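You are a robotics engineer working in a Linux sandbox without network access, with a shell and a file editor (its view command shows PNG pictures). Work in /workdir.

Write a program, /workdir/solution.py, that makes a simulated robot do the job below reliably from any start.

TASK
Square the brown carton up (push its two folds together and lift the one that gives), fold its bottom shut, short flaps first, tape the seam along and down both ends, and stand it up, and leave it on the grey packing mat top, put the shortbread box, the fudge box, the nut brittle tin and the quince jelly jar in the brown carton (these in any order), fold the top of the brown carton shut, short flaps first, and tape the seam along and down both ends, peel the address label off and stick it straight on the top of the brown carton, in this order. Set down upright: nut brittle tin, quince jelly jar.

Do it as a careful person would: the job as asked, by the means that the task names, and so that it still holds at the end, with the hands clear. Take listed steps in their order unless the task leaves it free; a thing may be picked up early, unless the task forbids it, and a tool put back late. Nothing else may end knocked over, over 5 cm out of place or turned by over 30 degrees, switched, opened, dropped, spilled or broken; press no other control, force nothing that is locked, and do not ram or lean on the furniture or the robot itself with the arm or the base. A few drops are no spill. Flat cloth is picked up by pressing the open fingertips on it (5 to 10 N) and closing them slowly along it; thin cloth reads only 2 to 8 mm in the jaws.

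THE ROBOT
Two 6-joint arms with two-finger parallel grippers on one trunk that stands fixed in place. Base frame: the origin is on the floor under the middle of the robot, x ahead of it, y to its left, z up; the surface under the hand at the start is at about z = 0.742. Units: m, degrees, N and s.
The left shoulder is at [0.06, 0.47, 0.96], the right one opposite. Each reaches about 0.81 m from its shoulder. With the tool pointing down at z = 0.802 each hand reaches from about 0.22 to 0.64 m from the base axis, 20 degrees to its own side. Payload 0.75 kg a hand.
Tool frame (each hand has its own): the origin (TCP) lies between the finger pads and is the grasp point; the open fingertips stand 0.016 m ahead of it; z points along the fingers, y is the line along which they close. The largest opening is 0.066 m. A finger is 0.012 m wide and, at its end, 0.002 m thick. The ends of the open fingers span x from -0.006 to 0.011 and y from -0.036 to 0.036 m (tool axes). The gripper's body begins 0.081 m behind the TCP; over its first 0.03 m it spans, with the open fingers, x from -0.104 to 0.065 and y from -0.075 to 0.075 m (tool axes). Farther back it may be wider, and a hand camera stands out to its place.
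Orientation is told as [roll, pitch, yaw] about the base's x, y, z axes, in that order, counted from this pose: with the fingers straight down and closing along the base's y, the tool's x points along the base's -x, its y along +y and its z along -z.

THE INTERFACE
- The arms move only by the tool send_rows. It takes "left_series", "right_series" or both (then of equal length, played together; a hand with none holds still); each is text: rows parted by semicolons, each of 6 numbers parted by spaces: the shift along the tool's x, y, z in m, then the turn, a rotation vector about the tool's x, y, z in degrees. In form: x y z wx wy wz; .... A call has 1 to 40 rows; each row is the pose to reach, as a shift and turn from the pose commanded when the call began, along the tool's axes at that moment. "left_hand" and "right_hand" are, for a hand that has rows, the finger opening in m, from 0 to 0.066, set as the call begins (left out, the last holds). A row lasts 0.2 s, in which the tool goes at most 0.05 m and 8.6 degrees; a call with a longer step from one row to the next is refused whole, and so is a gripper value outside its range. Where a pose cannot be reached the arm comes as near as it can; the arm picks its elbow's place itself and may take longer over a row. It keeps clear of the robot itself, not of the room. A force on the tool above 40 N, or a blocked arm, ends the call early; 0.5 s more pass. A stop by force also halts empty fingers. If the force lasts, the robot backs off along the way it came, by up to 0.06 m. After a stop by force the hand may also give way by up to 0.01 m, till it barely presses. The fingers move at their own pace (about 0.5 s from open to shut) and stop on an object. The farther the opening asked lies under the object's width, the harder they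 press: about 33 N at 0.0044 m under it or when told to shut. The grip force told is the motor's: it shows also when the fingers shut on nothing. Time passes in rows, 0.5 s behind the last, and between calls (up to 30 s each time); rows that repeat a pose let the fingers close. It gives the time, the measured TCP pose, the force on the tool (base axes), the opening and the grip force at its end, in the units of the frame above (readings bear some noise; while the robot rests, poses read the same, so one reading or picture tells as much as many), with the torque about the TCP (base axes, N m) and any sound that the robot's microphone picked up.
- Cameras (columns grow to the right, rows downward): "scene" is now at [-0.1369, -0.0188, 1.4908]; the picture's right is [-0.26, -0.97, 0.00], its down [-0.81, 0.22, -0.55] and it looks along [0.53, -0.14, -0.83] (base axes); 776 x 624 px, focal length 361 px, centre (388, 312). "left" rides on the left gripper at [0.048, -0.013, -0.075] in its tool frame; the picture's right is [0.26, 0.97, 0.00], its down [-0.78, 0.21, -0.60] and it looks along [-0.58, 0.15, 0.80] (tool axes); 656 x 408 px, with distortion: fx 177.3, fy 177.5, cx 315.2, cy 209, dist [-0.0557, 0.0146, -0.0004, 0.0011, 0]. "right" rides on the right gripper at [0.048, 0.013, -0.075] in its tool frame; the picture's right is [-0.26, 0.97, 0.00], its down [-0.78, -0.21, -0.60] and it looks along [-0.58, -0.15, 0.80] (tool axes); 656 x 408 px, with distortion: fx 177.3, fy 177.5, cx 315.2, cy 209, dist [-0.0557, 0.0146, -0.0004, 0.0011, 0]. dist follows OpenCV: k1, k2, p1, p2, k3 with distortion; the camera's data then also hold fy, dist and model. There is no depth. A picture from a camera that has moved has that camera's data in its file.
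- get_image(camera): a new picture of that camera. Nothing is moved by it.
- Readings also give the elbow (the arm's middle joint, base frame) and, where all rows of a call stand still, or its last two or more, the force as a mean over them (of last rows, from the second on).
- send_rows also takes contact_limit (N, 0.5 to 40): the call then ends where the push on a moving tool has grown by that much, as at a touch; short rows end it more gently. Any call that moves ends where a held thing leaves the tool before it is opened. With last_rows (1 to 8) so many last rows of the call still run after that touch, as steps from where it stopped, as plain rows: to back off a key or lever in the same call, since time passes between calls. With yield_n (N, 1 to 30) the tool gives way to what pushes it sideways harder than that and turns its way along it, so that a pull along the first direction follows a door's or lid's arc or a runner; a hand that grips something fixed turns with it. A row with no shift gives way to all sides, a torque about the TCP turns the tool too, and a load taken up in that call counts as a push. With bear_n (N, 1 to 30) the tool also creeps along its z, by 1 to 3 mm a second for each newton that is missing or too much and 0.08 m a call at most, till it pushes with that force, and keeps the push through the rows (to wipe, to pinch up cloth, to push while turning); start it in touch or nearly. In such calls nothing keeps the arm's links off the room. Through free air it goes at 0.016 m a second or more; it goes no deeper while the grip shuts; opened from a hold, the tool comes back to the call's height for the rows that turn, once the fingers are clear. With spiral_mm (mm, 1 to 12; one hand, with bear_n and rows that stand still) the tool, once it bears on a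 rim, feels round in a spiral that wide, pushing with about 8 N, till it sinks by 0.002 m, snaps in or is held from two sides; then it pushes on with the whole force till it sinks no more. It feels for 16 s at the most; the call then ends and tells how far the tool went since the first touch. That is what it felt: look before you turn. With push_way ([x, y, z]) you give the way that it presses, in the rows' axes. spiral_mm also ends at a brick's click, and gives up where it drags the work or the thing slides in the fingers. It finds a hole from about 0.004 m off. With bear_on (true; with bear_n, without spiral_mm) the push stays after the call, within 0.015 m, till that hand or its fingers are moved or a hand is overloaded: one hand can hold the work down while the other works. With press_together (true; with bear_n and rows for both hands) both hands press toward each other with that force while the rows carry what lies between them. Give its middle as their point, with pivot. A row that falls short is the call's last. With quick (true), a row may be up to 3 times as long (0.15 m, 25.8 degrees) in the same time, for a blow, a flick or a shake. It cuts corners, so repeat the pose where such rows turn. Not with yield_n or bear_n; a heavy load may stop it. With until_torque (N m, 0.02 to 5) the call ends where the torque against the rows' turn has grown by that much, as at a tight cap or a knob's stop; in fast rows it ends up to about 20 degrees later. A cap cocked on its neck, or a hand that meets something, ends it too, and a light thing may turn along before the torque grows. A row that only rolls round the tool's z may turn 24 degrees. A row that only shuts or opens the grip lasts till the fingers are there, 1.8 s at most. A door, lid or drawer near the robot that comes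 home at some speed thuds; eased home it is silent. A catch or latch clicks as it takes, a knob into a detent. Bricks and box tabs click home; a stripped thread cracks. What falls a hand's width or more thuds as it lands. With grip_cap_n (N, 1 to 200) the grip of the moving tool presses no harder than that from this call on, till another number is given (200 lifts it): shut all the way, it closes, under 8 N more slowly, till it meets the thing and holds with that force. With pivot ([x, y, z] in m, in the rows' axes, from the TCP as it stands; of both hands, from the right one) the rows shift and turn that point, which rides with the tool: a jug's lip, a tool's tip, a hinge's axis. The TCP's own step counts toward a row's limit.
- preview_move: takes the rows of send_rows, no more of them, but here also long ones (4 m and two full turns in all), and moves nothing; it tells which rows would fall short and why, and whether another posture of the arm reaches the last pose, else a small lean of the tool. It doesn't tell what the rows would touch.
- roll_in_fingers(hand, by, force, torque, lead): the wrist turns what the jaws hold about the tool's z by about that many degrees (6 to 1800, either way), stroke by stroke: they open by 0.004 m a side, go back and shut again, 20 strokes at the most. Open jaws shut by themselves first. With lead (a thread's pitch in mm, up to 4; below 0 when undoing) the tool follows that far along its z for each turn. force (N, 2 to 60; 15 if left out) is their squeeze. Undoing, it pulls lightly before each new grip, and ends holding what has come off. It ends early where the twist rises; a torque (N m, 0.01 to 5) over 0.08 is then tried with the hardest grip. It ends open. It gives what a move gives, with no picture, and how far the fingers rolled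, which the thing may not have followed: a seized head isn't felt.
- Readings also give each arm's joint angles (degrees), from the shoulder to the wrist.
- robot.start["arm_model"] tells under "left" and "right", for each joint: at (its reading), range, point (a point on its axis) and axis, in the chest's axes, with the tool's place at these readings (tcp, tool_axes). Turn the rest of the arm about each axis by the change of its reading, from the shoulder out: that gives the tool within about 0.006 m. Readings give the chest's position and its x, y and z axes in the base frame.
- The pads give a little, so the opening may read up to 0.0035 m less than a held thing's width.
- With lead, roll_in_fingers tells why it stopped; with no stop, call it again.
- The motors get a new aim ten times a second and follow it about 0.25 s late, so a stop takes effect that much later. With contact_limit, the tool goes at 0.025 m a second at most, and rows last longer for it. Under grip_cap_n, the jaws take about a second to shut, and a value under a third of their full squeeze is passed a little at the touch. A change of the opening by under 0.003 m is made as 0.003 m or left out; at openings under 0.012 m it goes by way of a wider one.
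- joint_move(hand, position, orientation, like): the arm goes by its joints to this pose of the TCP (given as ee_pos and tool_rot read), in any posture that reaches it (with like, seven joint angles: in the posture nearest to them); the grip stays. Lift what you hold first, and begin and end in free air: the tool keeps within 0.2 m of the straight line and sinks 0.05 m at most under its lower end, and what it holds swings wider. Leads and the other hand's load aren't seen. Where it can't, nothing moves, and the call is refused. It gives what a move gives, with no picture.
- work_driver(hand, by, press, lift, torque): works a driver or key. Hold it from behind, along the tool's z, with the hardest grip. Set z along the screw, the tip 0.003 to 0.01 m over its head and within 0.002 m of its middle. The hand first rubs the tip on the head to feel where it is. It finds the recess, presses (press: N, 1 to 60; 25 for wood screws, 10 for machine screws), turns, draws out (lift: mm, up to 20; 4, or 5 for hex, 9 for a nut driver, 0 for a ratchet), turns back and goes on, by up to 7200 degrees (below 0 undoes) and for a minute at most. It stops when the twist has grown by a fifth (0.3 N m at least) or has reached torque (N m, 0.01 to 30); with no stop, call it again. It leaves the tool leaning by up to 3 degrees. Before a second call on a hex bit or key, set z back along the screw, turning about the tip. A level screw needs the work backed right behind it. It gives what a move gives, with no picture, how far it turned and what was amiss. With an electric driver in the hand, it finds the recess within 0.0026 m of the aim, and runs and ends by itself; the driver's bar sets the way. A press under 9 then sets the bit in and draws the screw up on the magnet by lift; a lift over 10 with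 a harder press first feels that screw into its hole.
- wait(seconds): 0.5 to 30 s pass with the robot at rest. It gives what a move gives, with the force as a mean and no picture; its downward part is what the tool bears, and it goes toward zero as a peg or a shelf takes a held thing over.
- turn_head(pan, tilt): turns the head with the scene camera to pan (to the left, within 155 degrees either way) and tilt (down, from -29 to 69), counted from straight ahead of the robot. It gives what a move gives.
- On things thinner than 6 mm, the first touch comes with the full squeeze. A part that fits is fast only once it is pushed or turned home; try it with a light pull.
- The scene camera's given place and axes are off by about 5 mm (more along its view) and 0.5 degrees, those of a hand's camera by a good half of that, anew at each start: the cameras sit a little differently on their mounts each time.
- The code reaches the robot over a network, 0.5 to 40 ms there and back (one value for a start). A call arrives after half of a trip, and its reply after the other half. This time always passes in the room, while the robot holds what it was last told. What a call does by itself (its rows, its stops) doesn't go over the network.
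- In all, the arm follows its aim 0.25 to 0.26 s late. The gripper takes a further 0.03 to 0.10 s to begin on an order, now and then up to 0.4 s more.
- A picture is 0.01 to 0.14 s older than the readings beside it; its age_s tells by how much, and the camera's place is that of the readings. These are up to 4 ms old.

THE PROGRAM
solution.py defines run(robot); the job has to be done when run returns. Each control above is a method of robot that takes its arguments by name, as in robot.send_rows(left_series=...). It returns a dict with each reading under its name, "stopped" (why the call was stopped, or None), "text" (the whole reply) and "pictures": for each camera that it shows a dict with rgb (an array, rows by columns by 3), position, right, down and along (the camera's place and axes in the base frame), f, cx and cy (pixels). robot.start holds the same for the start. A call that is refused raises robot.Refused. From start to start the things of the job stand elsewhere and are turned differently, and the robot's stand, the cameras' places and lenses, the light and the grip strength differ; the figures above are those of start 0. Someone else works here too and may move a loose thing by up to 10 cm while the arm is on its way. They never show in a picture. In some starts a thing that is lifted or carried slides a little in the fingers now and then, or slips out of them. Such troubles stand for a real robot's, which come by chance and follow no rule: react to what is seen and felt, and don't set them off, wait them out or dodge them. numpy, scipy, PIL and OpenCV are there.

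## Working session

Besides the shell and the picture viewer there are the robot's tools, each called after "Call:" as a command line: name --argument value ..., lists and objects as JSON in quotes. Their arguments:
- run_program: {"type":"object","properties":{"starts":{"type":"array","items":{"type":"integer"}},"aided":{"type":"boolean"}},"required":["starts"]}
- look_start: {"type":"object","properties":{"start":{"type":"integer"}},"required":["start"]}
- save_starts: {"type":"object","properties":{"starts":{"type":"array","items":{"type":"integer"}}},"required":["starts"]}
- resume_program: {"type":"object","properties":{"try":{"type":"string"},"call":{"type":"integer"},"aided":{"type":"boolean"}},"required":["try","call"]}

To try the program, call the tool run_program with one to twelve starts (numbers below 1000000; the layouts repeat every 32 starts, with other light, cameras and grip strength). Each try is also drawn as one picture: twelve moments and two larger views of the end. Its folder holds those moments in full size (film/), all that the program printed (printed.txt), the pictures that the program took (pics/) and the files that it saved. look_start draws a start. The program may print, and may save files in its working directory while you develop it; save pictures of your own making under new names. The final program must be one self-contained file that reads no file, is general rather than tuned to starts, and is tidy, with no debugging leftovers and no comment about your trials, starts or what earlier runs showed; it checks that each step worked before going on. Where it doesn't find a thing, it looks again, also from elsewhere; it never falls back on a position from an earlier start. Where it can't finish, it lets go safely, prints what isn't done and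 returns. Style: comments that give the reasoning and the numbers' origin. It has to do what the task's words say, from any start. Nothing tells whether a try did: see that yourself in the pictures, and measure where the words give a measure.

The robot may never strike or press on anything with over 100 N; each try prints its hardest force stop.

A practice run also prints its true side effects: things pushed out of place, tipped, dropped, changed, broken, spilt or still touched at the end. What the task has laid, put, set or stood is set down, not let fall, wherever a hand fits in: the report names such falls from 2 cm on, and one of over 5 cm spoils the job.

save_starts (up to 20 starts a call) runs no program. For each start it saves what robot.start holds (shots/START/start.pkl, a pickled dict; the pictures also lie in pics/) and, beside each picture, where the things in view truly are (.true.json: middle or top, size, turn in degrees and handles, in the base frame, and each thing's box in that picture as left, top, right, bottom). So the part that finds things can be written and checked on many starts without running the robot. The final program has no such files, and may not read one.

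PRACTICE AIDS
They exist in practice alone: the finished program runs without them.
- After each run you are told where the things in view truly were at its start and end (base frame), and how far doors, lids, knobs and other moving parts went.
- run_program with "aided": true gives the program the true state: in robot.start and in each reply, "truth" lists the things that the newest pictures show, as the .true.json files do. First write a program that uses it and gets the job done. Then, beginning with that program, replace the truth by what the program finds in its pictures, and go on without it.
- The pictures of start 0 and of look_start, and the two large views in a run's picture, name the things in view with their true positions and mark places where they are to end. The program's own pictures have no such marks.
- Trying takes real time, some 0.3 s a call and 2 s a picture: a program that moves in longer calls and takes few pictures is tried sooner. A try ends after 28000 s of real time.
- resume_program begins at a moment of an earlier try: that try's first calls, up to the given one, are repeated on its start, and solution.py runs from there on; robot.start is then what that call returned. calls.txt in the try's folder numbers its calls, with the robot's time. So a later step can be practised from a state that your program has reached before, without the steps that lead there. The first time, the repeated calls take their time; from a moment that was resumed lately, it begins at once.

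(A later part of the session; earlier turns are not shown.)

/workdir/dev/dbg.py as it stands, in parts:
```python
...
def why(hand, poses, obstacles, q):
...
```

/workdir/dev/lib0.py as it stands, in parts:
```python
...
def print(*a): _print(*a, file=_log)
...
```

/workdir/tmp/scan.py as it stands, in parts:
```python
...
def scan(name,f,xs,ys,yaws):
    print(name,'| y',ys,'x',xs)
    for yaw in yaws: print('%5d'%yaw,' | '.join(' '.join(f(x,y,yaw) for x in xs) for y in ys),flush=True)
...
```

```bash
cd /workdir && sed -n 331,621p dev/steps.py
```

```text
        return [pushing(put(top + 0.06 * seam + z * EZ, R, fingertip()), -force * EZ) for z, force in ((0.09, 0), (0.05, 0), (0.02, 6), (0, 17))]
    return b.choose("left", hold_both_flaps, product((35, 45, 55), (50, 42, 35), (180, 0)), [b.carton.folded(90, 0, 1, 2, 3), *also], enough=8)


def hold_shut(b, route, q, _):
    b.jump("left", *route[0][:2], like=q)
    b.move("left", route[1], jaws=0.066)
    b.settle("left")
    b.move("left", *route[2:], step=0.008); show(b, 'holding')


def fold_long_flaps(b):
    """Ends with the left hand holding them shut.

    Short flaps that stand above level jam the long ones, so the open right hand holds both down
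    between its fingers' flanks until the left long flap has caught them.
    """
    carton = b.carton
    inward = -carton.wall(carton.side_of((0, 2), "right"))[2]

    def hold_both_short_flaps(tilt, roll):
        low = put(carton.centre - 0.03 * inward + (HINGE[1] - 0.024) * EZ, aim(heading(inward), tilt, roll), fingertip())
        return [raised(low, 0.14), raised(low, 0.06), low]

    plan = {"left": plan_long_fold(b, "left")}
    left = plan["left"][0]
    plan["right"] = b.choose("right", hold_both_short_flaps, product((18, 10, 0), (0, 180)), [carton, other_hand(*[pose[:2] for pose in left[6:10]])])
    wedge = plan["right"][0]
    right, q, _ = plan_long_fold(b, "right", [other_hand(left[11][:2])])
    hold = plan_hold(b, [other_hand(right[-3][:2])])
    b.move_both([take_positions(b, plan)[1], {"left": left[2]}], {"left": 0.0, "right": 0.066})
    b.settle("right")
    b.move("right", wedge[2], step=0.006); show(b, 'wedge')
    b.move("left", *left[3:10], step=0.008); show(b, 'left')
    b.move("right", wedge[0], jaws=0.04)
    b.move("left", *left[10:12], step=0.008); show(b, 'left')
    b.jump("right", *right[0], like=q)
    b.move("right", *right[1:3], jaws=0.0)
    b.move("right", *right[3:12], step=0.008); show(b, 'right')
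    b.move("left", *left[-2:], step=0.02)
    b.carton = carton.folded(90, 0, 1, 2, 3)
    hold_shut(b, *hold)
    b.move("right", *right[-2:], step=0.02)
    park(b, "right")
    see_carton(b)


# ---------------------------------------------------------------- taping

GUN_HOLD = (GUN_GRIP, aim(0, -17, 180))  # the tool in the gun's frame


def handle_grip(gun, roll):
    return placed(gun.frame(), (GUN_GRIP, aim(0, 0, roll)))


def grip_handle(b, roll):
    above = raised(handle_grip(b.things["tape gun"], roll), 0.11)
    b.jump("right", *above, like=solve_joints("right", *above))
    b.move("right", raised(above, -0.03), jaws=0.066)
    gun = b.things["tape gun"] = recheck(b, "right", b.things["tape gun"])
    b.move("right", raised(handle_grip(gun, roll), 0.04), jaws=0.045)
    b.settle("right")
    b.move("right", handle_grip(gun, roll), step=0.015)
    b.settle("right")
    b.grip("right", 0.0); show(b, 'grip')
    if not 0.017 < b.opening("right") < 0.028 and not FAKE:
        raise Stuck("the right hand missed the tape gun's handle")
    return gun


def let_go_of_gun(b, gun):
    b.holding = False
    b.grip("right", 0.045)
    b.shift("right", 0.1 * EZ)
    b.things["tape gun"] = gun


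def shift_gun(b, to):
    """Slide and turn the gun on the table."""
    gun = grip_handle(b, 0)
    b.move("right", *[handle_grip(gun.at(*at), 0) for at in np.linspace((*gun.foot[:2], gun.yaw), (*to.foot[:2], gun.yaw + wrap(to.yaw - gun.yaw)), 5)], step=0.01)
    let_go_of_gun(b, to)


def gun_swing(gun):
    """The hand's way up from the table: the heavy roll stays behind and comes to hang under the fingers."""
    p, R = handle_grip(gun, 180)
    return [(p + 0.2 * sin(a) * EZ + 0.1 * (1 - cos(a)) * flat(gun.yaw), R) for a in range(0, 91, 15)]


# With the fingers pointing up, the gun swings back until its roll rests on a finger, which is a hold that repeats.
GUN_POSTURES = np.array([(-25, 10, 70, 0, 90, 80), (-25, 10, 85, 0, 40, 0), (-25, 10, 90, 0, -15, 0), (-25, 10, 90, 0, -85, 0), (-10, 10, 90, 0, -35, 0)], float)


def take_gun(b):
    gun = b.things["tape gun"]
    # The roll has to lie on the camera's side of the hand; the wrist reaches that only with the gun turned to the left.
    handy = heading(handle_grip(gun, 0)[0] - SHOULDER["right"]) + 24
    if wrap(handy - gun.yaw) > 3:
        shift_gun(b, gun.at(*gun.foot[:2], handy))
    gun = grip_handle(b, 180)
    del b.things["tape gun"]
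    b.holding = True
    b.move("right", *gun_swing(gun), step=0.02)
    b.shift("right", 0.08 * EZ)
    for q in GUN_POSTURES:
        b.by_joints("right", q)
    return gun


def lay_gun(b, gun):
    for q in GUN_POSTURES[2::-1]:
        b.by_joints("right", q)
    route = gun_swing(gun)[-2::-1]
    b.jump("right", *raised(route[0], 0.06), like=solve_joints("right", *route[-1]))
    b.move("right", *route, step=0.015); show(b, 'gun down')
    let_go_of_gun(b, gun)
    park(b, "right")


def tape_stations(last_rake):
    """The roller's way up the far wall, along the seam toward the robot and down the near wall, in six parts.

    Each station is (along the seam, above the lid, rake, push along the seam, push upward). The tape
    takes from about 6 N on. The rakes keep the roll, the blade and the hand off the carton.
    """
    edge, r = LONG / 2 + BOARD, ROLLER_RADIUS
    wall = edge + r
    return ([(-wall - 0.04, 0.05, 105, 0, 0), (-wall - 0.012, -0.05, 118, 0, 0)],
            [(-wall, -0.05, 118, 4, 1)] + [(-wall, z, 118, 8, 2) for z in (-0.05, -0.035, -0.02, -0.005)]
            + [(-wall - 0.004, 0.004, 116, 0, 0), (-edge - 0.006, r + 0.006, 105, 0, 0), (-edge + 0.008, r + 0.006, 62, 0, 0)],
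            [(-edge + 0.008, r, 62, 0.5, -6)] + [(s, r, 62, 1, -10) for s in np.linspace(-edge + 0.008, -0.03, 4)],
            [(s, r, np.interp(s, (-0.03, 0.1), (62, 40)), 1, -10) for s in (0, 0.03, 0.06, 0.085, edge - 0.006)],
            [(edge, r + 0.004, last_rake, 0, 0), (wall + 0.008, r + 0.004, last_rake, 0, 0), (wall + 0.006, -0.006, last_rake, 0, 0),
             (wall, -0.006, last_rake, -4, 0), (wall, -0.008, last_rake, -8, 0)] + [(wall, z, last_rake, -8, -2) for z in (-0.02, -0.035, -0.05)],
            [(wall + 0.01, -0.05, last_rake + 6, 0, 0), (edge + 0.05, 0, 45, 0, 0), (edge + 0.06, 0.07, 45, 0, 0)])


def gun_at(carton, hold, s, z, rake, along, up):
    """The hand's pose for a station; `rake` is how far the handle is raised from the way of travel."""
    top, seam = carton.lid()
    force = along * seam + up * EZ
    x, y = -seam * cos(rake) - EZ * sin(rake), EZ * cos(rake) - seam * sin(rake)
    p, R = put(top + s * seam + z * EZ, np.column_stack([x, y, np.cross(x, y)]), ROLLER)
    across = R @ unit(np.cross(ROLLER - GUN_GRIP, EZ))
    give = np.interp(force @ across, (-7, -4, 4, 7), (-0.014, -0.004, 0.004, 0.014))  # the handle rocks between the narrow fingers
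    return pushing(placed((p + give * across, R), hold), force, relative(hold, (ROLLER, np.eye(3)))[0])


def see_hold(b, hold):
    """The gun's hold as it would be with nothing pushing on it."""
    view = look(b, "right")
    view.pose = relative(b.pose("right"), view.pose)
    (p, R), match = find_hold(view, hold)
    note('hold', b, view, (p, R), match)
    if match < 0.5:
        raise Stuck("the tape gun is not in the hand as it should be")
    return p, R @ rz(heading(R[0]))


def plan_taping(b):
    def tape_the_seam(last_rake):
        return [gun_at(b.carton, GUN_HOLD, *station) for part in tape_stations(last_rake) for station in part]
    return b.choose("right", tape_the_seam, product((36, 29, 22)), [b.carton], enough=4)


def tape_seam(b):
    """One strip over the shut end, which the left hand is holding. It gives way to the gun once half is stuck."""
    carton = b.carton
    top, seam = carton.lid()
    left = np.cross(seam, EZ)
    _, q, (last_rake,) = plan_taping(b)
    parts = tape_stations(last_rake)
    gun = take_gun(b)
    try:
        hold = see_hold(b, GUN_HOLD)
        b.jump("right", *gun_at(carton, hold, *parts[0][0])[:2], like=q)

        def roll(stations):
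            # The gun shifts in the fingers with every push, so the hand's camera keeps track of it.
            nonlocal hold
            for station in stations:
                b.move("right", gun_at(carton, hold, *station), step=0.006 if any(station[3:]) else 0.012, swing=4)
                hold = see_hold(b, hold); note('station', b, carton, hold, station)

        roll(parts[0] + parts[1] + parts[2])
        b.move("left", raised(b.goal("left"), 0.03), step=0.01)
        b.shift("left", 0.09 * left + 0.03 * EZ)
        roll(parts[3])
        # The light carton would slide from the push on its near wall.
        R = aim(heading(seam) + 120, 55, 180 if b.goal("left")[1][2, 0] > 0 else 0)
        beside = [put(top + y * left + z * EZ, R, fingertip()) for y, z in ((0.09, 0.05), (0.055, 0.02), (0.055, 0))]
        b.move("left", *beside[:2], jaws=0.0)
        b.move("left", beside[2], pushing(beside[2], -14 * EZ), step=0.005); show(b, 'pressed')
        roll(parts[4])
        b.move("right", *[gun_at(carton, hold, *station) for station in parts[5]])
        b.shift("right", -0.12 * left)  # this tears the tape off at the blade
        b.move("left", beside[1], beside[0])
    except Stuck:
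        if b.opening("right") > 0.015:
            b.shift("right", 0.08 * EZ)
            lay_gun(b, gun)
        raise
    lay_gun(b, gun)
    finish(b)


# ---------------------------------------------------------------- turning the carton over

def steer(b, target):
    """Slide the squared carton to `target`, caged at two opposite corners between the open fingers."""
    carton, plan = b.carton, {}
    way = [(pose.centre, pose.R) for pose in (carton, target)]
    first = max(range(4), key=lambda i: unit(carton.corner(i) - carton.centre) @ flat(105))
    for hand, i in (("left", first), ("right", first + 2)):
        inward, diagonal = carton.yaw + 45 + 90 * i, unit(carton.centre - carton.corner(i))

        def steer_the_carton(tilt, turned):
            R = aim(inward + turned, tilt)
            beside, on = (relative(way[0], put(carton.corner(i) + depth * flat(inward) + 0.01 * EZ, R, fingertip())) for depth in (-0.015, 0.02))
            return ([raised(placed(way[0], beside), 0.14), placed(way[0], beside), placed(way[0], on)]
                    + [pushing(placed(frame, on), 4 * frame[1] @ carton.R.T @ diagonal) for frame in way]
                    + [placed(way[1], beside), raised(placed(way[1], beside), 0.14)])
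        plan[hand] = b.choose(hand, steer_the_carton, product((50, 60, 40, 70), (0, 10, -10)), [carton, target])
    route = take_positions(b, plan)
    b.move_both(route[1:2], {hand: 0.05 for hand in HANDS})
    b.move_both(route[2:-2], step=0.007, swing=2); show(b, 'steered')
    b.move_both(route[-2:-1], step=0.01)
    b.move_both(route[-1:])
    b.carton = target
    finish(b)


def tumble(b, x, y, yaw):
    """Clamp the long walls between both hands' fingertips and roll the carton a quarter turn away from the robot."""
    carton, plan = b.carton, {}
    across = carton.wall(carton.side_of((0, 2), "left"))[2]
    near = np.cross(EZ, across)
    end = carton.but(centre=(x, y, 0), R=rz(yaw + 90 - heading(across)) @ turn(90 * across) @ carton.R).grounded()
    way = [(pose.centre, pose.R) for pose in (carton, *turning(carton, end, 0.012), end)]
    for hand, out in (("left", across), ("right", -across)):
        # Fingertips hold on a wall only while they lie about level, so they lean 12 degrees at most.
        def roll_the_carton(lean, phase, roll):
            side = EZ * cos(phase) + near * sin(phase)
            R = tool(-out * cos(lean) - side * sin(lean), np.cross(out, side), out) @ rz(roll)
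            middle = carton.centre + 0.005 * EZ + 0.02 * near + out * (SHORT / 2 + BOARD)
            beside, on = (relative(way[0], put(middle + out * gap, R, fingertip())) for gap in (0.02, 0.001))
            return ([raised(placed(way[0], beside), 0.13), placed(way[0], beside), placed(way[0], on)]
                    + [pushing(placed(frame, on), -8 * frame[1] @ carton.R.T @ out) for frame in way]
                    + [placed(way[-1], beside), raised(placed(way[-1], beside), 0.13)])
        plan[hand] = b.choose(hand, roll_the_carton, product((12, 4), (45, 65, 25, 90), (0, 180)))
    route = take_positions(b, plan)
    b.move_both(route[1:2], {hand: 0.04 for hand in HANDS})
    b.settle(*HANDS)
    b.move_both(route[2:4], step=0.006); show(b, 'clamped')
    b.move_both(route[4:-3], step=0.012, swing=4); show(b, 'over')
    b.move_both(route[-3:-2], step=0.004); show(b, 'down')
    b.move_both(route[-2:-1], step=0.008)
    b.move_both(route[-1:])
    b.carton = end
    finish(b, end, carton)


def spread(b, flaps):
    """Bend two facing flaps outward, both at once so that the light carton does not tip. From 98 degrees they return to 54."""
    carton, plan = b.carton, {}
    for hand in HANDS:
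        i = carton.side_of(flaps, hand)
        first = carton.flaps[i]

        def spread_a_flap(tilt, turned, roll):
            R = aim(heading(carton.flap(i)[0] - SHOULDER[hand]) + turned, tilt, roll)

            def at(angle, gap=0.0):
                hinge, way, normal = carton.flap(i, angle)
                lever = np.interp(-angle, (0, 45, 90), (0.064, 0.05, 0.044))
                torque = 0 if gap else (0.007, 0.005)[i % 2] * (first - angle)  # N m a degree, as felt
                return pushing(put(hinge + way * lever - normal * (0.005 + gap), R, fingertip()), normal * torque / lever)
            return ([raised(at(first, 0.02), 0.06), at(first, 0.02)] + [at(angle) for angle in np.linspace(first, -98, 7)]
                    + [at(angle, 0.005) for angle in (-70, -45)] + [raised(at(-45, 0.005), 0.1)])
        others = [other_hand(*[pose[:2] for pose in plan["left"][0][1:3]])] if plan else []
        plan[hand] = b.choose(hand, spread_a_flap, product((15, 25, 35), (0, 40, -40), (0, 180, 90, -90)), [carton.folded(-98, *flaps), *others])
    route = take_positions(b, plan)
    b.move_both(route[1:2], {hand: 0.0 for hand in HANDS})
    b.settle(*HANDS)
    b.move_both(route[2:-3], step=0.008); show(b, 'out')
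    b.wait(1)
    b.move_both(route[-3:], step=0.015)
    b.carton = carton.folded(-54, *flaps)
    finish(b)
```

```bash
cd /workdir && cat dev/job4.py dev/job5.py dev/dbg.py dev/fake.py dev/e22.py; cat tmp/scan.py; cat lg
```

```text
# ---------------------------------------------------------------- packing

def finger_room(pose, opening, obstacles):
    """Room (m) around the fingers, wedges that widen by 17 degrees outward and by 13 and 24 to their sides."""
    points = np.array([(x, side * (opening / 2 + 0.003 + 0.3 * back), 0.016 - back) for back in np.arange(0, 0.08, 0.015)
                       for x in (-0.006 - 0.23 * back, 0.002, 0.011 + 0.44 * back) for side in (1, -1)])
    return min(solid(pose[0] + points @ pose[1].T).min() for solid in obstacles)


def plan_move(hand, thing, targets, obstacles, over, tilts):
    """A route that takes a thing to one of these places with its foot as high as `over`; None if there is none."""
    def fits(pose, opening):
        return (overreach(hand, *pose) < 0 and finger_room(pose, opening, obstacles) > 0.003
                and rate_route(hand, [pose], obstacles, least=3)[1] is not None)

    def options():
        for tilt, roll in product(tilts, (0, 180)):
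            picks = [a for a in thing.azimuths(hand) if fits(thing.grasp(a, tilt, roll), 0.066)]
            for target in targets if picks else ():
                drops = [a for a in target.azimuths(hand) if fits(target.grasp(a, tilt, roll), thing.size[1] + 0.006)]
                yield from product([target], picks[:2], drops[:2], [tilt], [roll], (0, 18))

    def move_a_thing(target, pick, drop, tilt, roll, lean):
        start, end = thing.grasp(pick, tilt, roll), target.grasp(drop, tilt, roll)
        up = [(raised(pose, over - at.foot[2])[0], aim(azimuth, tilt + lean, roll)) for pose, at, azimuth in ((start, thing, pick), (end, target, drop))]
        return [up[0], raised(start, 0.05), start, raised(start, 0.05), *up, raised(end, 0.07), end, raised(end, 0.07), up[1]]

    try:
        option, q = choose(hand, move_a_thing, options(), obstacles, 8, 1)
    except Stuck:
        return None
    return hand, thing, option[0], move_a_thing(*option), q


def move_thing(b, hand, thing, target, route, q):
    b.jump(hand, *route[0], like=q)
    b.move(hand, route[1], jaws=0.066)
    b.settle(hand); show(b, 'above')
    b.move(hand, route[2], step=0.015)
    b.grip(hand, 0.0); show(b, 'grip')
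    b.holding = True
    b.move(hand, *route[3:7], step=0.025)
    b.settle(hand); show(b, 'over')
    b.move(hand, raised(route[7], 0.02), step=0.015)
    b.move(hand, raised(route[7], -0.004), step=0.004, contact_limit=10); show(b, 'down')
    b.holding = False
    b.grip(hand, thing.size[1] + 0.007)
    b.move(hand, *route[8:], step=0.02); show(b, 'free')


def slots(carton, name, packed):
    """Free places for a thing in the carton: cans on the bare floor between the short flaps, boxes on those flaps."""
    yaw = wrap(carton.yaw, 180)
    spots = (((0, -0.026, BOARD, 0), (0, 0.038, BOARD, 0)) if Thing(name, 0, 0).round
             else ((0.066, 0, 2 * BOARD, -11), (-0.066, 0, 2 * BOARD, 11)))
    places = [Thing(name, *(carton.centre + rz(yaw) @ vec(x, y, 0))[:2], yaw + 90, MAT + floor, lean) for x, y, floor, lean in spots]
    return [place for place in places if all(other(place.rim()).min() > 0 for other in packed)]


def free_spots(thing, mat, obstacles):
    """Places on the table beside the mat, the nearest to the robot's middle first."""
    spots = [Thing(thing.name, x, y, heading(vec(x, y, 0) - SHOULDER["right"]) + turned)
             for x in mat[0] + np.arange(-0.14, 0.1, 0.025) for y in mat[1] + np.arange(0, 0.34, 0.025)
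             for turned in ((0,) if thing.round else (15, 45, -15))]
    spots = [spot for spot in spots if spot.rim()[:, 0].min() > mat[0] - 0.185
             and all(solid(spot.rim() + z * EZ).min() > 0.03 for solid in obstacles for z in (0.01, 0.11, 0.15))]
    return sorted(spots, key=lambda spot: np.linalg.norm(spot.foot[:2] - (0.2, 0)))


INTO_CARTON, ON_TABLE = (0.91, (8, 0, 16, 24)), (0.825, (8, 20, 32, 45))


def plan_packing(carton, loose, packed, mat, obstacles):
    """The next move: a thing goes straight into the carton, or to a spot from which the right hand can take it there."""
    def around(thing):
        return [carton, *obstacles, *packed, *[other for other in loose if other is not thing]]

    # The boxes go in first: the taller cans would leave the fingers no room beside them.
    due = [thing for thing in loose if not thing.round] or loose
    for thing, hand in product(due, ("right", "left")):
        if plan := plan_move(hand, thing, slots(carton, thing.name, packed), around(thing), *INTO_CARTON):
            return plan, True
    crowding = [thing for thing in loose if thing not in due and min(box(thing.rim()).min() for box in due) < 0.03]
    for thing in due + crowding:
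        for spot in free_spots(thing, mat, around(thing))[:40]:
            if plan_move("right", spot, slots(carton, thing.name, packed), around(thing), *INTO_CARTON):
                for hand in HANDS:
                    if plan := plan_move(hand, thing, [spot], around(thing), *ON_TABLE):
                        return plan, False
    raise Stuck("no hand can bring the %s to the carton" % loose[0].name)


# ---------------------------------------------------------------- the label

LABEL, OVERHANG, FEEDER_TOP = vec(0.114, 0.076), 0.024, 0.815
BITE = 0.012  # how far the fingertips reach over the label's end


def peel_label(b, middle, yaw, obstacles):
    """Pinch the overhanging end and lift it at 45 degrees; `yaw` points from that end along the label."""
    along = flat(yaw)
    bar = middle - (LABEL[0] / 2 - OVERHANG) * along

    def peel_the_label(tilt, side):
        def at(peeled, angle):
            free = OVERHANG - BITE + peeled
            return put(bar + (peeled - free * cos(angle)) * along + free * sin(angle) * EZ, edgewise(yaw, min(tilt, 90 - angle), side), fingertip())
        start = at(0, 0)
        return ([raised(backed(start, 0.05), 0.06), backed(start, 0.04), start, at(0, 20)]
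                + [at(peeled, min(45, 25 + 1000 * peeled)) for peeled in np.arange(0.01, 0.111, 0.02)] + [raised(at(0.11, 45), 0.06)])

    option, q = choose("left", peel_the_label, product((78, 73), (1, -1)), obstacles, 8)
    route = peel_the_label(*option)
    b.jump("left", *route[0], like=q)
    b.move("left", route[1], jaws=0.03)
    b.settle("left"); see(b, 'before')
    b.move("left", route[2], step=0.01)
    b.settle("left"); see(b, 'astride')
    b.grip("left", 0.0); see(b, 'grip')
    for k, pose in enumerate(route[3:]):
        b.move("left", pose, step=0.005, swing=3); see(b, 'peel%d' % k)
    return option[1]


def stick_label(b, carton, side, obstacles):
    """Lower the label on the lid's left half, free end first; the right hand rubs it on before the left lets go."""
    top, seam = lid(carton)
    middle, free = top + 0.03 * np.cross(seam, EZ), LABEL[0] - BITE

    def lay_the_label(tilt):
        def at(angle):
            point = middle + (free * cos(angle) - LABEL[0] / 2) * seam + (free * sin(angle) + 0.003) * EZ
            return put(point, edgewise(heading(-seam), tilt + 0.3 * angle, side), fingertip())
        return [raised(at(28), 0.05)] + [at(angle) for angle in (28, 22, 15, 8, 0)] + [backed(at(0), 0.04), raised(backed(at(0), 0.06), 0.08)]

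    option, q = choose("left", lay_the_label, product((68, 62)), [carton, *obstacles], 8)
    route = lay_the_label(*option)

    def rub_the_label(turned, tilt, roll):
        R = aim(heading(-seam) + 90 - turned, tilt, roll)
        return [put(middle + s * seam + z * EZ, R, fingertip()) for s in (-0.045, 0.045) for z in (0.1, 0)]

    option, q_right = choose("right", rub_the_label, product((0, 15, -15), (25, 40), (0, 180)), [carton, *obstacles], 8)
    R = rub_the_label(*option)[0][1]

    def dab(*spots):
        for s in spots:
            pose = put(middle + s * seam, R, fingertip())
            b.move("right", raised(pose, 0.012), jaws=0.04)
            b.move("right", pose, pushing(pose, -8 * EZ), step=0.005); see(b, 'dab%d' % (1000 * s))
            b.move("right", raised(pose, 0.012))

    b.jump("left", *route[0], like=q)
    b.settle("left"); see(b, 'over')
    for k, pose in enumerate(route[1:6]):
        b.move("left", pose, step=0.005); see(b, 'lay%d' % k)
    b.jump("right", *rub_the_label(*option)[0], like=q_right)
    dab(-0.03)
    b.grip("left", 0.008); see(b, 'open')
    b.move("left", route[6], step=0.006); see(b, 'back')
    b.move("left", route[7]); see(b, 'away')
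    dab(0, 0.03)
    b.shift("right", 0.1 * EZ)


import time, pickle, os
np.set_printoptions(precision=4, suppress=True, linewidth=200)
_log = open('log.txt', 'w', buffering=1)
def log(*a): print(*[(np.round(x, 4) if isinstance(x, (np.ndarray, float)) else x) for x in a], file=_log)
def why(hand, poses, obstacles, q):
    poses = [p[:2] for p in poses]
    poses = poses[:1] + [pose for a, b in zip(poses, poses[1:]) for pose in between(a, b, steps_between(a, b, 0.05, 12))]; L = []
    for k, pose in enumerate(poses):
        n = solve_joints(hand, *pose, q)
        m = np.minimum(n - JOINT_LOW, JOINT_HIGH - n); L += [(m.min(), 'q%d' % (m.argmin() + 1), k), (35 - np.abs(n - q).max(), 'step', k), (abs(n[4]) - 4 if n[4] * q[4] > 0 else -2.5, 'singular', k)]; q = n
        for j, o in enumerate((table, *obstacles)):
            d = o(outline(*pose)); L += [(1000 * d.min(), 'obst%d pt%s' % (j, GRIPPER[d.argmin()].round(2)), k), (1000 * (o((pose[0] - pose[1][:, 2] * 0.2)[None])[0] - 0.06), 'wrist obst%d' % j, k)]
    v = min(L); return '<- %s at %d/%d' % (v[1], v[2], len(poses))
QUIET = {'move_a_thing'}
def note(*a):
    if a[0] == 'choose' and a[2] in QUIET: pass
    elif a[0] == 'choose': log(a[1][0], a[2], 'room %.0f' % a[3][0], a[3][1], None if a[3][2] is None else a[3][2].round().astype(int), why(a[1], a[4](*a[3][1]), a[5], a[3][2]) if a[3][2] is not None and a[3][0] < 8 else '')
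    elif a[0] == 'calibration':
        mat, scene, traced, shots = a[1]; pack = lambda v: (v.told, v.focal, v.middle)
        pickle.dump((mat, pack(scene), traced, [(h, q, pack(v), t) for h, q, v, t in shots]), open('traces.pkl', 'wb')); pickle.dump(a[2:5], open('cal.pkl', 'wb'))
        log('mat', a[2], 'scene', a[3], 'kept', len(a[5]), *['\n%s %s' % (h, a[4][h].round(3)) for h in HANDS])
    elif a[0] == 'glide': print(a[1][2], end=' ', file=_log)
    else: log(*a)
TRUTH = {}; FAKE = bool(os.environ.get('FAKE'))
class Spy:
    def __init__(s, r): s.r = r; s.start = r.start; s.Refused = r.Refused; s.n = 0; s.note(r.start); s.last = r.start; s.body = None; s.file = open('state.pkl', 'wb'); s.kept = None
    def note(s, rep):
        t = rep.get('truth') or []
        if isinstance(t, dict): t = t['things']
        for x in t: TRUTH[x['name']] = dict(x, n=s.n)
        TRUTH['n'] = s.n
    def save(s): pass
    def __getattr__(s, name):
        def f(**k):
            s.save(); rep = getattr(s.r, name)(**k); s.n += 1; s.note(rep); s.last = rep if 'left_ee_pos' in rep else s.last
            if rep.get('stopped'): log('STOP', s.n, rep['stopped'][:110])
            for l in rep['text'].split('\n'):
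                if l and l != 'taken' and 'joints allow' not in l and 'stops so far' not in l and not l.startswith('stopped in') and not l.startswith(('time_s', 'left_', 'right_', 'chest', 'head pan')): log('TEXT', s.n, l[:160])
            return rep
        return f
def snap(b, name, cam='scene'):
    p = b.picture(cam); cv2.imwrite(name + '.png', p['rgb'][:, :, ::-1]); pickle.dump((p, dict(TRUTH), {k: v for k, v in b.now.items() if k != 'pictures'}), open(name + '.pkl', 'wb')); return p
SIDES = ('front', 'right', 'back', 'left'); LAST = [None]
def true_box(T=None):
    """carton frame: x A->B, y front->back, z toward the BOTTOM end"""
    T = T or TRUTH; n = T['n']; pts = []; skew = LAST[0].skew if LAST[0] else 2.0; flaps = LAST[0].flaps.copy() if LAST[0] else np.zeros(8)
    fresh = {k: x for k, x in T.items() if k != 'n' and x['n'] == n}
    for i, s in enumerate(SIDES):
        x = fresh.get('brown carton %s wall' % s)
        if x: skew = 180 - x['now'] if s == 'back' else x['now']
    m = Carton((0, 0, 0), np.eye(3), skew)
    for i, s in enumerate(SIDES):
        x = fresh.get('brown carton %s wall' % s if i else 'brown carton')
        if x: pts.append((m.wall(i)[0] + 0.002 * m.wall(i)[2], x['centre']))
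        for j, e in ((i, 'bottom'), (i + 4, 'top')):
            x = fresh.get('brown carton %s %s flap' % (s, e))
            if x:
                flaps[j] = x['now']; h, d, _ = m.flap(j, x['now']); pts += [(h, x['pivot']), (h + d * 0.0375, x['centre']), (h + m.wall(i)[1] * (0.1 if j > 3 else -0.1), vec(*x['pivot']) + 0.1 * vec(*x['axis']))]
    if len(pts) < 3: return LAST[0]
    a, c = (np.array(v, float) for v in zip(*pts)); R = Rotation.align_vectors(c - c.mean(0), a - a.mean(0))[0].as_matrix()
    LAST[0] = Carton(c.mean(0) - R @ a.mean(0), R, skew, flaps); return LAST[0]
def flipped(c):
    return Carton(c.centre, c.R @ rx(180), 180 - c.skew, c.flaps[[6, 5, 4, 7, 2, 1, 0, 3]])
def half_turned(c):
    return Carton(c.centre, c.R @ rz(180), c.skew, c.flaps[[2, 3, 0, 1, 6, 7, 4, 5]])
def like(c, prior):
    return max((c, flipped(c), half_turned(c), half_turned(flipped(c))), key=lambda k: np.trace(k.R.T @ prior.R))
def true_carton(b, prior):
    if FAKE: return prior
    b.picture('scene'); return like(true_box(), prior)
SHOW = []
def show(b, tag=''):
    o = []; n = TRUTH['n']; c = None if FAKE else true_box()
    if c: o.append('c%s yaw%.0f zt%.0f sk%.0f f%s' % (c.centre.round(3), c.yaw, math.degrees(math.acos(np.clip(c.R[2, 2], -1, 1))), c.skew, ','.join('%.0f' % v for v in c.flaps + 0.01)))
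    for k in SHOW:
        x = TRUTH.get(k)
        if x and x['n'] == n: o.append('%s%s y%.0f t%s' % (k[-3:], x.get('centre', x.get('top')), x['yaw'], x.get('tilt')))
    L = b.now
    log('#%d' % n, tag, ' '.join(o), '| ' + ' '.join('%s e%s F%s w%.0f' % (h[0], np.round(b.lag(h) * 1000).astype(int), np.round(L[h + '_wrist_force']).astype(int), 1000 * b.opening(h)) for h in HANDS))
def start_no():
    return int(os.environ.get('FAKE') or os.getcwd().split('start')[-1].split('_')[0])
import glob, copy
def freeze(v):
    if isinstance(v, Carton): return ('Carton', vars(v))
    if isinstance(v, dict): return {k: freeze(x) for k, x in v.items() if not callable(x) or isinstance(x, Carton)}
    return v
def thaw(v):
    if isinstance(v, tuple) and len(v) == 2 and isinstance(v[0], str) and v[0] == 'Carton': return Carton(**v[1])
    if isinstance(v, dict): return {k: thaw(x) for k, x in v.items()}
    return v
def mark(b, name):
    """a resume point: resume at the call number that is logged"""
    b.wait(0.5); log('MARK', name, 'call', OFFSET[0] + b.robot.n)
    pickle.dump(dict(t=b.now['time_s'], p=b.now['left_ee_pos'] + b.now['right_ee_pos'], n=OFFSET[0] + b.robot.n, name=name, last=freeze(LAST[0]), arms={h: vars(b.arm[h]) for h in HANDS}, mem=freeze(b.mem)), open('mark_%s.pkl' % name, 'wb'))
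OFFSET = [0]
def setup(robot, head=True, offset=0):
    robot = Spy(robot); b = Body(robot); b.mem = {}; OFFSET[0] = offset
    if head:
        FAKE or true_box(); robot.turn_head(pan=-5, tilt=50)
        for h in HANDS: b.jump(h, *b.pose(h))
        return b
    def cost(f):
        m = pickle.load(open(f, 'rb'))
        if os.environ.get('MARK'): return 0 if f.endswith(os.environ['MARK'] + '.pkl') else 1e9
        return abs(m['t'] - b.now['time_s']) / 3 + 200 * np.abs(vec(*m['p']) - vec(*b.now['left_ee_pos'], *b.now['right_ee_pos'])).max()
    f = min(sorted(glob.glob('/workdir/runs/*_start%d/mark_*.pkl' % start_no()))[::-1], key=cost, default=None)
    if f and cost(f) < 5:
        m = pickle.load(open(f, 'rb'))
        for h in HANDS:
            vars(b.arm[h]).update(m['arms'][h])
            if FAKE: robot.r.cmd[h] = b.arm[h].command; robot.r.q[h] = b.arm[h].q
        b.mem = thaw(m['mem']); OFFSET[0] = m['n']; LAST[0] = thaw(m['last']); log('resumed', f, m['t'] - b.now['time_s'], vec(*m['p']) - vec(*b.now['left_ee_pos'], *b.now['right_ee_pos']))
    else: log('NO MARK', f, f and cost(f), b.now['time_s'])
    if FAKE: b.wait(1)
    b.picture('scene')
    return b

def true_posts(m):
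    return [post(*TRUTH[k]['centre'][:2], r, z) for k, r, z in (('nut brittle tin', 0.027, 0.802), ('quince jelly jar', 0.026, 0.80), ('fudge box', 0.04, 0.777), ('shortbread box', 0.05, 0.78)) if k in TRUTH] + [post(m[0] + 0.05, m[1] - 0.29, 0.055, 0.80)]

def true_gun(b, prior, name=None):
    if FAKE: return prior
    snap(b, name) if name else b.picture('scene')
    g = TRUTH['red tape gun']
    if g['n'] != TRUTH['n']: log('gun STALE'); return prior
    c, h = vec(*g['centre']), vec(*g['handles'][0])
    def res(w):
        R = turn(w) @ prior[1]
        return np.r_[1000 * (R @ vec(0.0938, 0.0169, 0) - (c - h)), wrap(heading(R[:, 0]) - g['yaw']) * math.hypot(*R[:2, 0]), math.degrees(math.acos(np.clip(R[2, 2], -1, 1))) - g['tilt'], 0.05 * w]
    R = turn(least_squares(res, np.zeros(3)).x) @ prior[1]
    return c + R @ vec(0.0375, 0.009, 0), R

def inject(b):
    """calibration of an earlier run, shifted to the true frame"""
    if FAKE: return
    mat, cam, err = pickle.load(open('/workdir/runs/043_start%d/cal.pkl' % (start_no() % 32), 'rb'))
    off = np.r_[mat[:2] - true_mat()[:2], 0]
    for h in HANDS:
        if not b.arm[h].error.any():
            b.arm[h].error = err[h][:9] - np.r_[np.zeros(6), off]; b.take_over([h])

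def true_mat():
    import json
    return vec(*[t for f in glob.glob('/workdir/shots/%d/pics/*scene*.true.json' % (start_no() % 32)) for t in json.load(open(f))['things'] if t['name'] == 'grey packing mat top'][0]['top'])
def static():
    import json
    return {t['name']: t for f in sorted(glob.glob('/workdir/shots/%d/pics/*.true.json' % (start_no() % 32))) for t in json.load(open(f))['things']}
def true_feeder():
    f = static()['address label']; return Thing('label feeder', *(vec(*f['centre']) + 0.026 * flat(f['yaw'] + 90))[:2], f['yaw'])
"""dry run: python3 dev/fake.py START  (ideal arms, static world, table stops the fingertips)"""
import sys, os, json, pickle, runpy, glob, traceback
sys.path.insert(0, '/workdir/dev')
from base import *
N = int(sys.argv[1]); os.environ['FAKE'] = str(N); os.makedirs('/workdir/tmp/fake', exist_ok=True); os.chdir('/workdir/tmp/fake')
S = pickle.load(open(f'/workdir/shots/{N % 32}/start.pkl', 'rb'))
things = {}
for f in glob.glob(f'/workdir/shots/{N % 32}/pics/*.true.json'):
    for t in json.load(open(f))['things']: things[t['name']] = t
m = things['grey packing mat top']['top']
things.setdefault('red tape gun', dict(name='red tape gun', centre=[m[0] + 0.019, m[1] - 0.303, 0.769], yaw=5.0, tilt=0, handles=[[m[0] - 0.073, m[1] - 0.328, 0.769]]))
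class Fake:
    class Refused(Exception): pass
    def __init__(s):
        s.start = dict(S, truth=list(things.values())); s.t = 0; s.n = 0
        s.cmd = {h: (vec(*S[h + '_ee_pos']), from_rpy(S[h + '_tool_rot'])) for h in HANDS}
        s.q = {h: np.delete(S[h + '_joint angles'], 2) for h in HANDS}; s.w = {h: 0.066 for h in HANDS}; s.way = {h: np.zeros(6) for h in HANDS}
    def reply(s):
        r = dict(S, stopped=None, text='', time_s=s.t, truth=list(things.values())); s.n += 1
        for h in HANDS:
            q = s.q[h] + joint_lag(h, s.q[h], s.way[h]); p, R = links(h, q)[2:]
            low = min((p + R @ vec(0.002, y, 0.016))[2] for y in (-s.w[h] / 2 - .002, s.w[h] / 2 + .002)); p = p + EZ * max(0, 0.743 - low)
            r.update({h + '_ee_pos': list(p), h + '_tool_rot': list(to_rpy(R)), h + '_opening': s.w[h], h + '_joint angles': list(np.insert(q, 2, 0))})
        return r
    def send_rows(s, **k):
        for h in HANDS:
            if h + '_series' in k:
                p0, R0 = s.cmd[h]; rows = k[h + '_series'].split(';'); s.w[h] = k.get(h + '_hand', s.w[h])
                for row in rows:
                    v = vec(*map(float, row.split())); s.cmd[h] = (p0 + R0 @ v[:3], R0 @ turn(v[3:])); q = solve_joints(h, *s.cmd[h], s.q[h])
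                    if np.abs(q - s.q[h]).max() > 25: print('FAST JOINT', s.n, h, s.q[h].round(), q.round())
                    s.way[h] = np.clip(s.way[h] + (q - s.q[h]) / 0.15, -1, 1); s.q[h] = q
        s.t += 0.2 * len(rows) + 0.5; return s.reply()
    def joint_move(s, hand, position, orientation, like):
        s.cmd[hand] = (vec(*position), from_rpy(orientation)); s.q[hand] = solve_joints(hand, *s.cmd[hand], np.delete(like, 2)); s.t += 2; s.way[hand] *= 0; return s.reply()
    def get_image(s, camera): return dict(S, text='', stopped=None, truth=list(things.values()))
    def turn_head(s, **k): return s.reply()
    def wait(s, seconds): s.t += seconds; return s.reply()
F = Fake()
try: runpy.run_path('/workdir/solution.py')['run'](F); print('fake', N, 'ok: calls', F.n, 'time %.0f' % F.t)
except Exception: print('fake', N, 'calls', F.n, ''.join(l for l in traceback.format_exc().splitlines(True) if 'solution.py' not in l and '^^' not in l)[-900:])


look = true_carton
def true_things(b, old=None):
    if FAKE and old: return old
    FAKE or b.picture('scene')
    return [Thing(k, *TRUTH[k]['centre'][:2], TRUTH[k]['yaw'], TRUTH[k]['centre'][2] - SIZES[k][2] / 2) for k in ([t.name for t in old] if old is not None else list(SIZES)[:4])]
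def run(robot):
    b = setup(robot, False, 498); inject(b); m = (0.46, -0.16); ob = [true_feeder(), post(m[0] + 0.05, m[1] - 0.29, 0.055, 0.80)]
    try:
        if FAKE: park(b, *HANDS)
        c = look(b, on_end(0.449, -0.243, -15, legs=0).folded(-54, 0, 1, 2, 3)); show(b, 'J'); loose = true_things(b); loose, packed = loose[:2], loose[2:]
        while loose:
            (hand, th, to, route, q), done = plan_packing(c, loose, packed, m, ob); SHOW[:] = [th.name]; log(hand, th.name, th.foot, to.foot, to.yaw)
            move_thing(b, hand, th, to, route, q); park(b, hand); i = loose.index(th)
            if done: loose.pop(i); packed.append(to)
            else: loose[i] = to
            loose = true_things(b, loose) if loose else []; c = look(b, c); show(b, 'after')
        snap(b, 'K'); SHOW[:] = []; b.mem['c'] = c; mark(b, 'K')
        c = slide(b, c, 0.44, -0.14, -98, ob); show(b, 'turned'); b.mem['c'] = c; mark(b, 'L0')
        c = fold_short_flaps(b, c, 1, 134, ob); park(b, *HANDS); c = look(b, c); show(b, 'L1'); b.mem['c'] = c; mark(b, 'L1')
    except Stuck as e: log('STUCK', e)
import sys,time
for f in ('base','carton','see','find','thing','steps'): exec(open('/workdir/dev/%s.py'%f).read())
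np.set_printoptions(precision=2, suppress=True, linewidth=200); R_=[]; FAKE=True
def note(*a):
    if a[0]=='choose': R_.append((a[1][0],a[3][0],a[2]))
show=log=lambda *a:None
class Done(Exception): pass
def take_positions(b,plan): raise Done
class B(Body):
    def __init__(s,c,mat=(0.6,0,0)): s.carton=c; s.things={}; s.mat=vec(*mat)
def rate(f,c,*a):
    R_.clear()
    try: f(B(c),*a)
    except (Done,NoWay): pass
    w=min(R_,key=lambda r:r[1]); return '%s%3.0f'%(w[0],max(w[1],-99))
def scan(name,f,xs,ys,yaws):
    print(name,'| y',ys,'x',xs)
    for yaw in yaws: print('%5d'%yaw,' | '.join(' '.join(f(x,y,yaw) for x in xs) for y in ys),flush=True)
shut=lambda c:c.folded(90,0,1,2,3)
exec(sys.argv[1])
#!/bin/bash
# print the logs of the newest run (all its starts)
cd /workdir; n=$(ls runs | tail -1 | cut -d_ -f1); for r in runs/${n}_*; do echo "== $r"; tail -${1:-60} $r/log.txt | sed -E 's/([^0-9])0\./\1./g; s/\[ +/[/g; s/ +\]/]/g; s/ +/ /g' | cut -c1-${2:-190}; done
```

```bash
cd /workdir; cat old/e11.py; grep -n "def carry_by_flap" -A32 old/job1.py
```

```text
look = true_carton
PIN_AT = 0.11
def run(robot):
    b = setup(robot); m = TRUTH['grey packing mat top']['top']
    park(b, *HANDS)
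    if not FAKE: b.picture('scene')
    posts = [(*TRUTH[k]['centre'][:2], 0.04, 0.80) for k in ('nut brittle tin', 'fudge box')] + [(m[0] + 0.05, m[1] - 0.29, 0.055, 0.80)]
    try:
        c = lying(m[0], m[1], -90, 2)
        if FAKE:
            i = TRUTH['brown carton inside']; c = lying(*(vec(*i['top']) + rz(i['yaw']) @ vec(0.075, 0.045, 0))[:2], i['yaw'], 2)
        c = look(b, c); show(b, 'flat')
        c = drag_flat(b, c, lying(0.50, m[1] + 0.0, -100 if m[1] > -0.2 else -112, 2), posts); park(b, *HANDS); c = look(b, c); show(b, 'A')
        c = look(b, open_flat(b, c, posts)); show(b, 'B')
        c = carry_by_flap(b, c, 2, on_end(0.42, min(m[1] + 0.02, -0.08), -100, 50), posts, 0.03); park(b, 'right'); c = look(b, c); show(b, 'C')
        c = push_folds(b, c, 5); park(b, *HANDS); c = look(b, c); show(b, 'D')
        c = fold_short_flaps(b, c, 3); park(b, *HANDS); c = look(b, c); show(b, 'E'); snap(b, 'E')
    except Stuck as e: log('STUCK', e)
132:def carry_by_flap(b, carton, flaps, target, obstacles, offset=0.0, hand="right", lift=0.008):
133-    def carry_the_carton(i, swing, side, bend):
134-        # The carton's weight bends the flap by 5 degrees.
135-        start, end = (flap_grip(pose, i, swing, side, offset, bend) for pose in (carton, target))
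136-        return ([raised(backed(start, 0.06), 0.04), backed(start, 0.06), start]
137-                + [flap_grip(pose, i, swing, side, offset, 5 if lift else bend) for pose in turning(carton, target, lift)]
138-                + [end, backed(end, 0.07)])
139-
140-    options = [(i, swing, side, bend) for swing, bend, side, i in product((0, 15, -15, 25, -25, 35, -35), (0,) if lift else (0, 20), (1, -1), flaps)
141-               if carton(outline(*flap_grip(carton, i, swing, side, offset, bend))).min() > 0.008]
142-    option, q = choose(hand, carry_the_carton, options, obstacles, 10, -3 if lift else 4)
143-    route = carry_the_carton(*option)
144-    b.jump(hand, *route[0], like=q)
145-    b.move(hand, *route[1:3], jaws=0.05); show(b, 'astride')
146-    b.grip(hand, 0.0); show(b, 'grip')
147-    b.move(hand, *route[3:-2], step=0.02, swing=4); show(b, 'over')
148-    b.move(hand, route[-2], step=0.005); show(b, 'down')
149-    b.grip(hand, 0.04); show(b, 'let go')
150-    b.move(hand, route[-1]); show(b, 'away')
151-    return target
152-
153-
154-def slide(b, carton, x, y, yaw, obstacles, flaps=range(4)):
155-    """Slide and turn the standing carton by a pinched flap, in stages where the wrist cannot do it in one."""
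156-    for _ in range(4):
157-        way, turned = vec(x, y, carton.centre[2]) - carton.centre, wrap(yaw - carton.yaw, 180)
158-        if np.linalg.norm(way) < 0.015 and abs(turned) < 5:
159-            break
160-        for share, hand in product((1, 0.6, 0.3), ("right", "left")):
161-            try:
162-                carton = carry_by_flap(b, carton, flaps, carton.but(centre=carton.centre + share * way, R=rz(carton.yaw + share * turned)),
163-                                       obstacles, hand=hand, lift=0)
164-            except Stuck:
```

```bash
cd /workdir && python3 - <<'E'
s=open('tmp/scan.py').read()
s=s.replace("    if a[0]=='choose': R_.append((a[1][0],a[3][0],a[2]))","""    if a[0]=='choose':
        R_.append((a[1][0],a[3][0],a[2]))
        if VERB[0]: print(a[1][0], a[2], 'room %.0f' % a[3][0], a[3][1], None if a[3][2] is None else a[3][2].round().astype(int), why(a[1], a[4](*a[3][1]), a[5], a[3][2]) if a[3][2] is not None else '')""")
s=s.replace("show=log=","VERB=[0]\nd=open('/workdir/dev/dbg.py').read(); exec(d[d.index('def why'):d.index('QUIET')])\nshow=log=")
open('tmp/scan.py','w').write(s)
E
python3 tmp/scan.py "
VERB[0]=1
for x,y,yaw in ((.52,-.1,-100),(.52,-.16,-100),(.52,-.16,-90),(.52,-.16,-75),(.55,-.16,-90)):
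  for h in HANDS:
    print(x,y,yaw,end=' '); rate(carry_by_flap, lying(x,y,yaw,50), h,[2], on_end(.44,min(y+.07,-.08),-100,50),.008,.03)
"
```

```text
0.52 -0.1 -100 l carry_the_carton room -180 None None 
0.52 -0.1 -100 r carry_the_carton room -28 (2, 15, 1, 0) [  75   36  117 -108   81   64] <- wrist obst0 at 1/17
0.52 -0.16 -100 l carry_the_carton room -180 None None 
0.52 -0.16 -100 r carry_the_carton room -28 (2, 15, 1, 0) [  72   31  130 -112   83   73] <- wrist obst0 at 1/17
0.52 -0.16 -90 l carry_the_carton room -180 None None 
0.52 -0.16 -90 r carry_the_carton room -22 (2, 35, 1, 0) [  45   27  151 -170   88   90] <- wrist obst0 at 1/17
0.52 -0.16 -75 l carry_the_carton room -180 None None 
0.52 -0.16 -75 r carry_the_carton room -6 (2, 25, 1, 0) [ 31  26 153  -9 -89 -90] <- wrist obst0 at 1/17
0.55 -0.16 -90 l carry_the_carton room -180 None None 
0.55 -0.16 -90 r carry_the_carton room -2 (2, 35, 1, 0) [ 40  27 147   5 -84 -91] <- singular at 8/17
```

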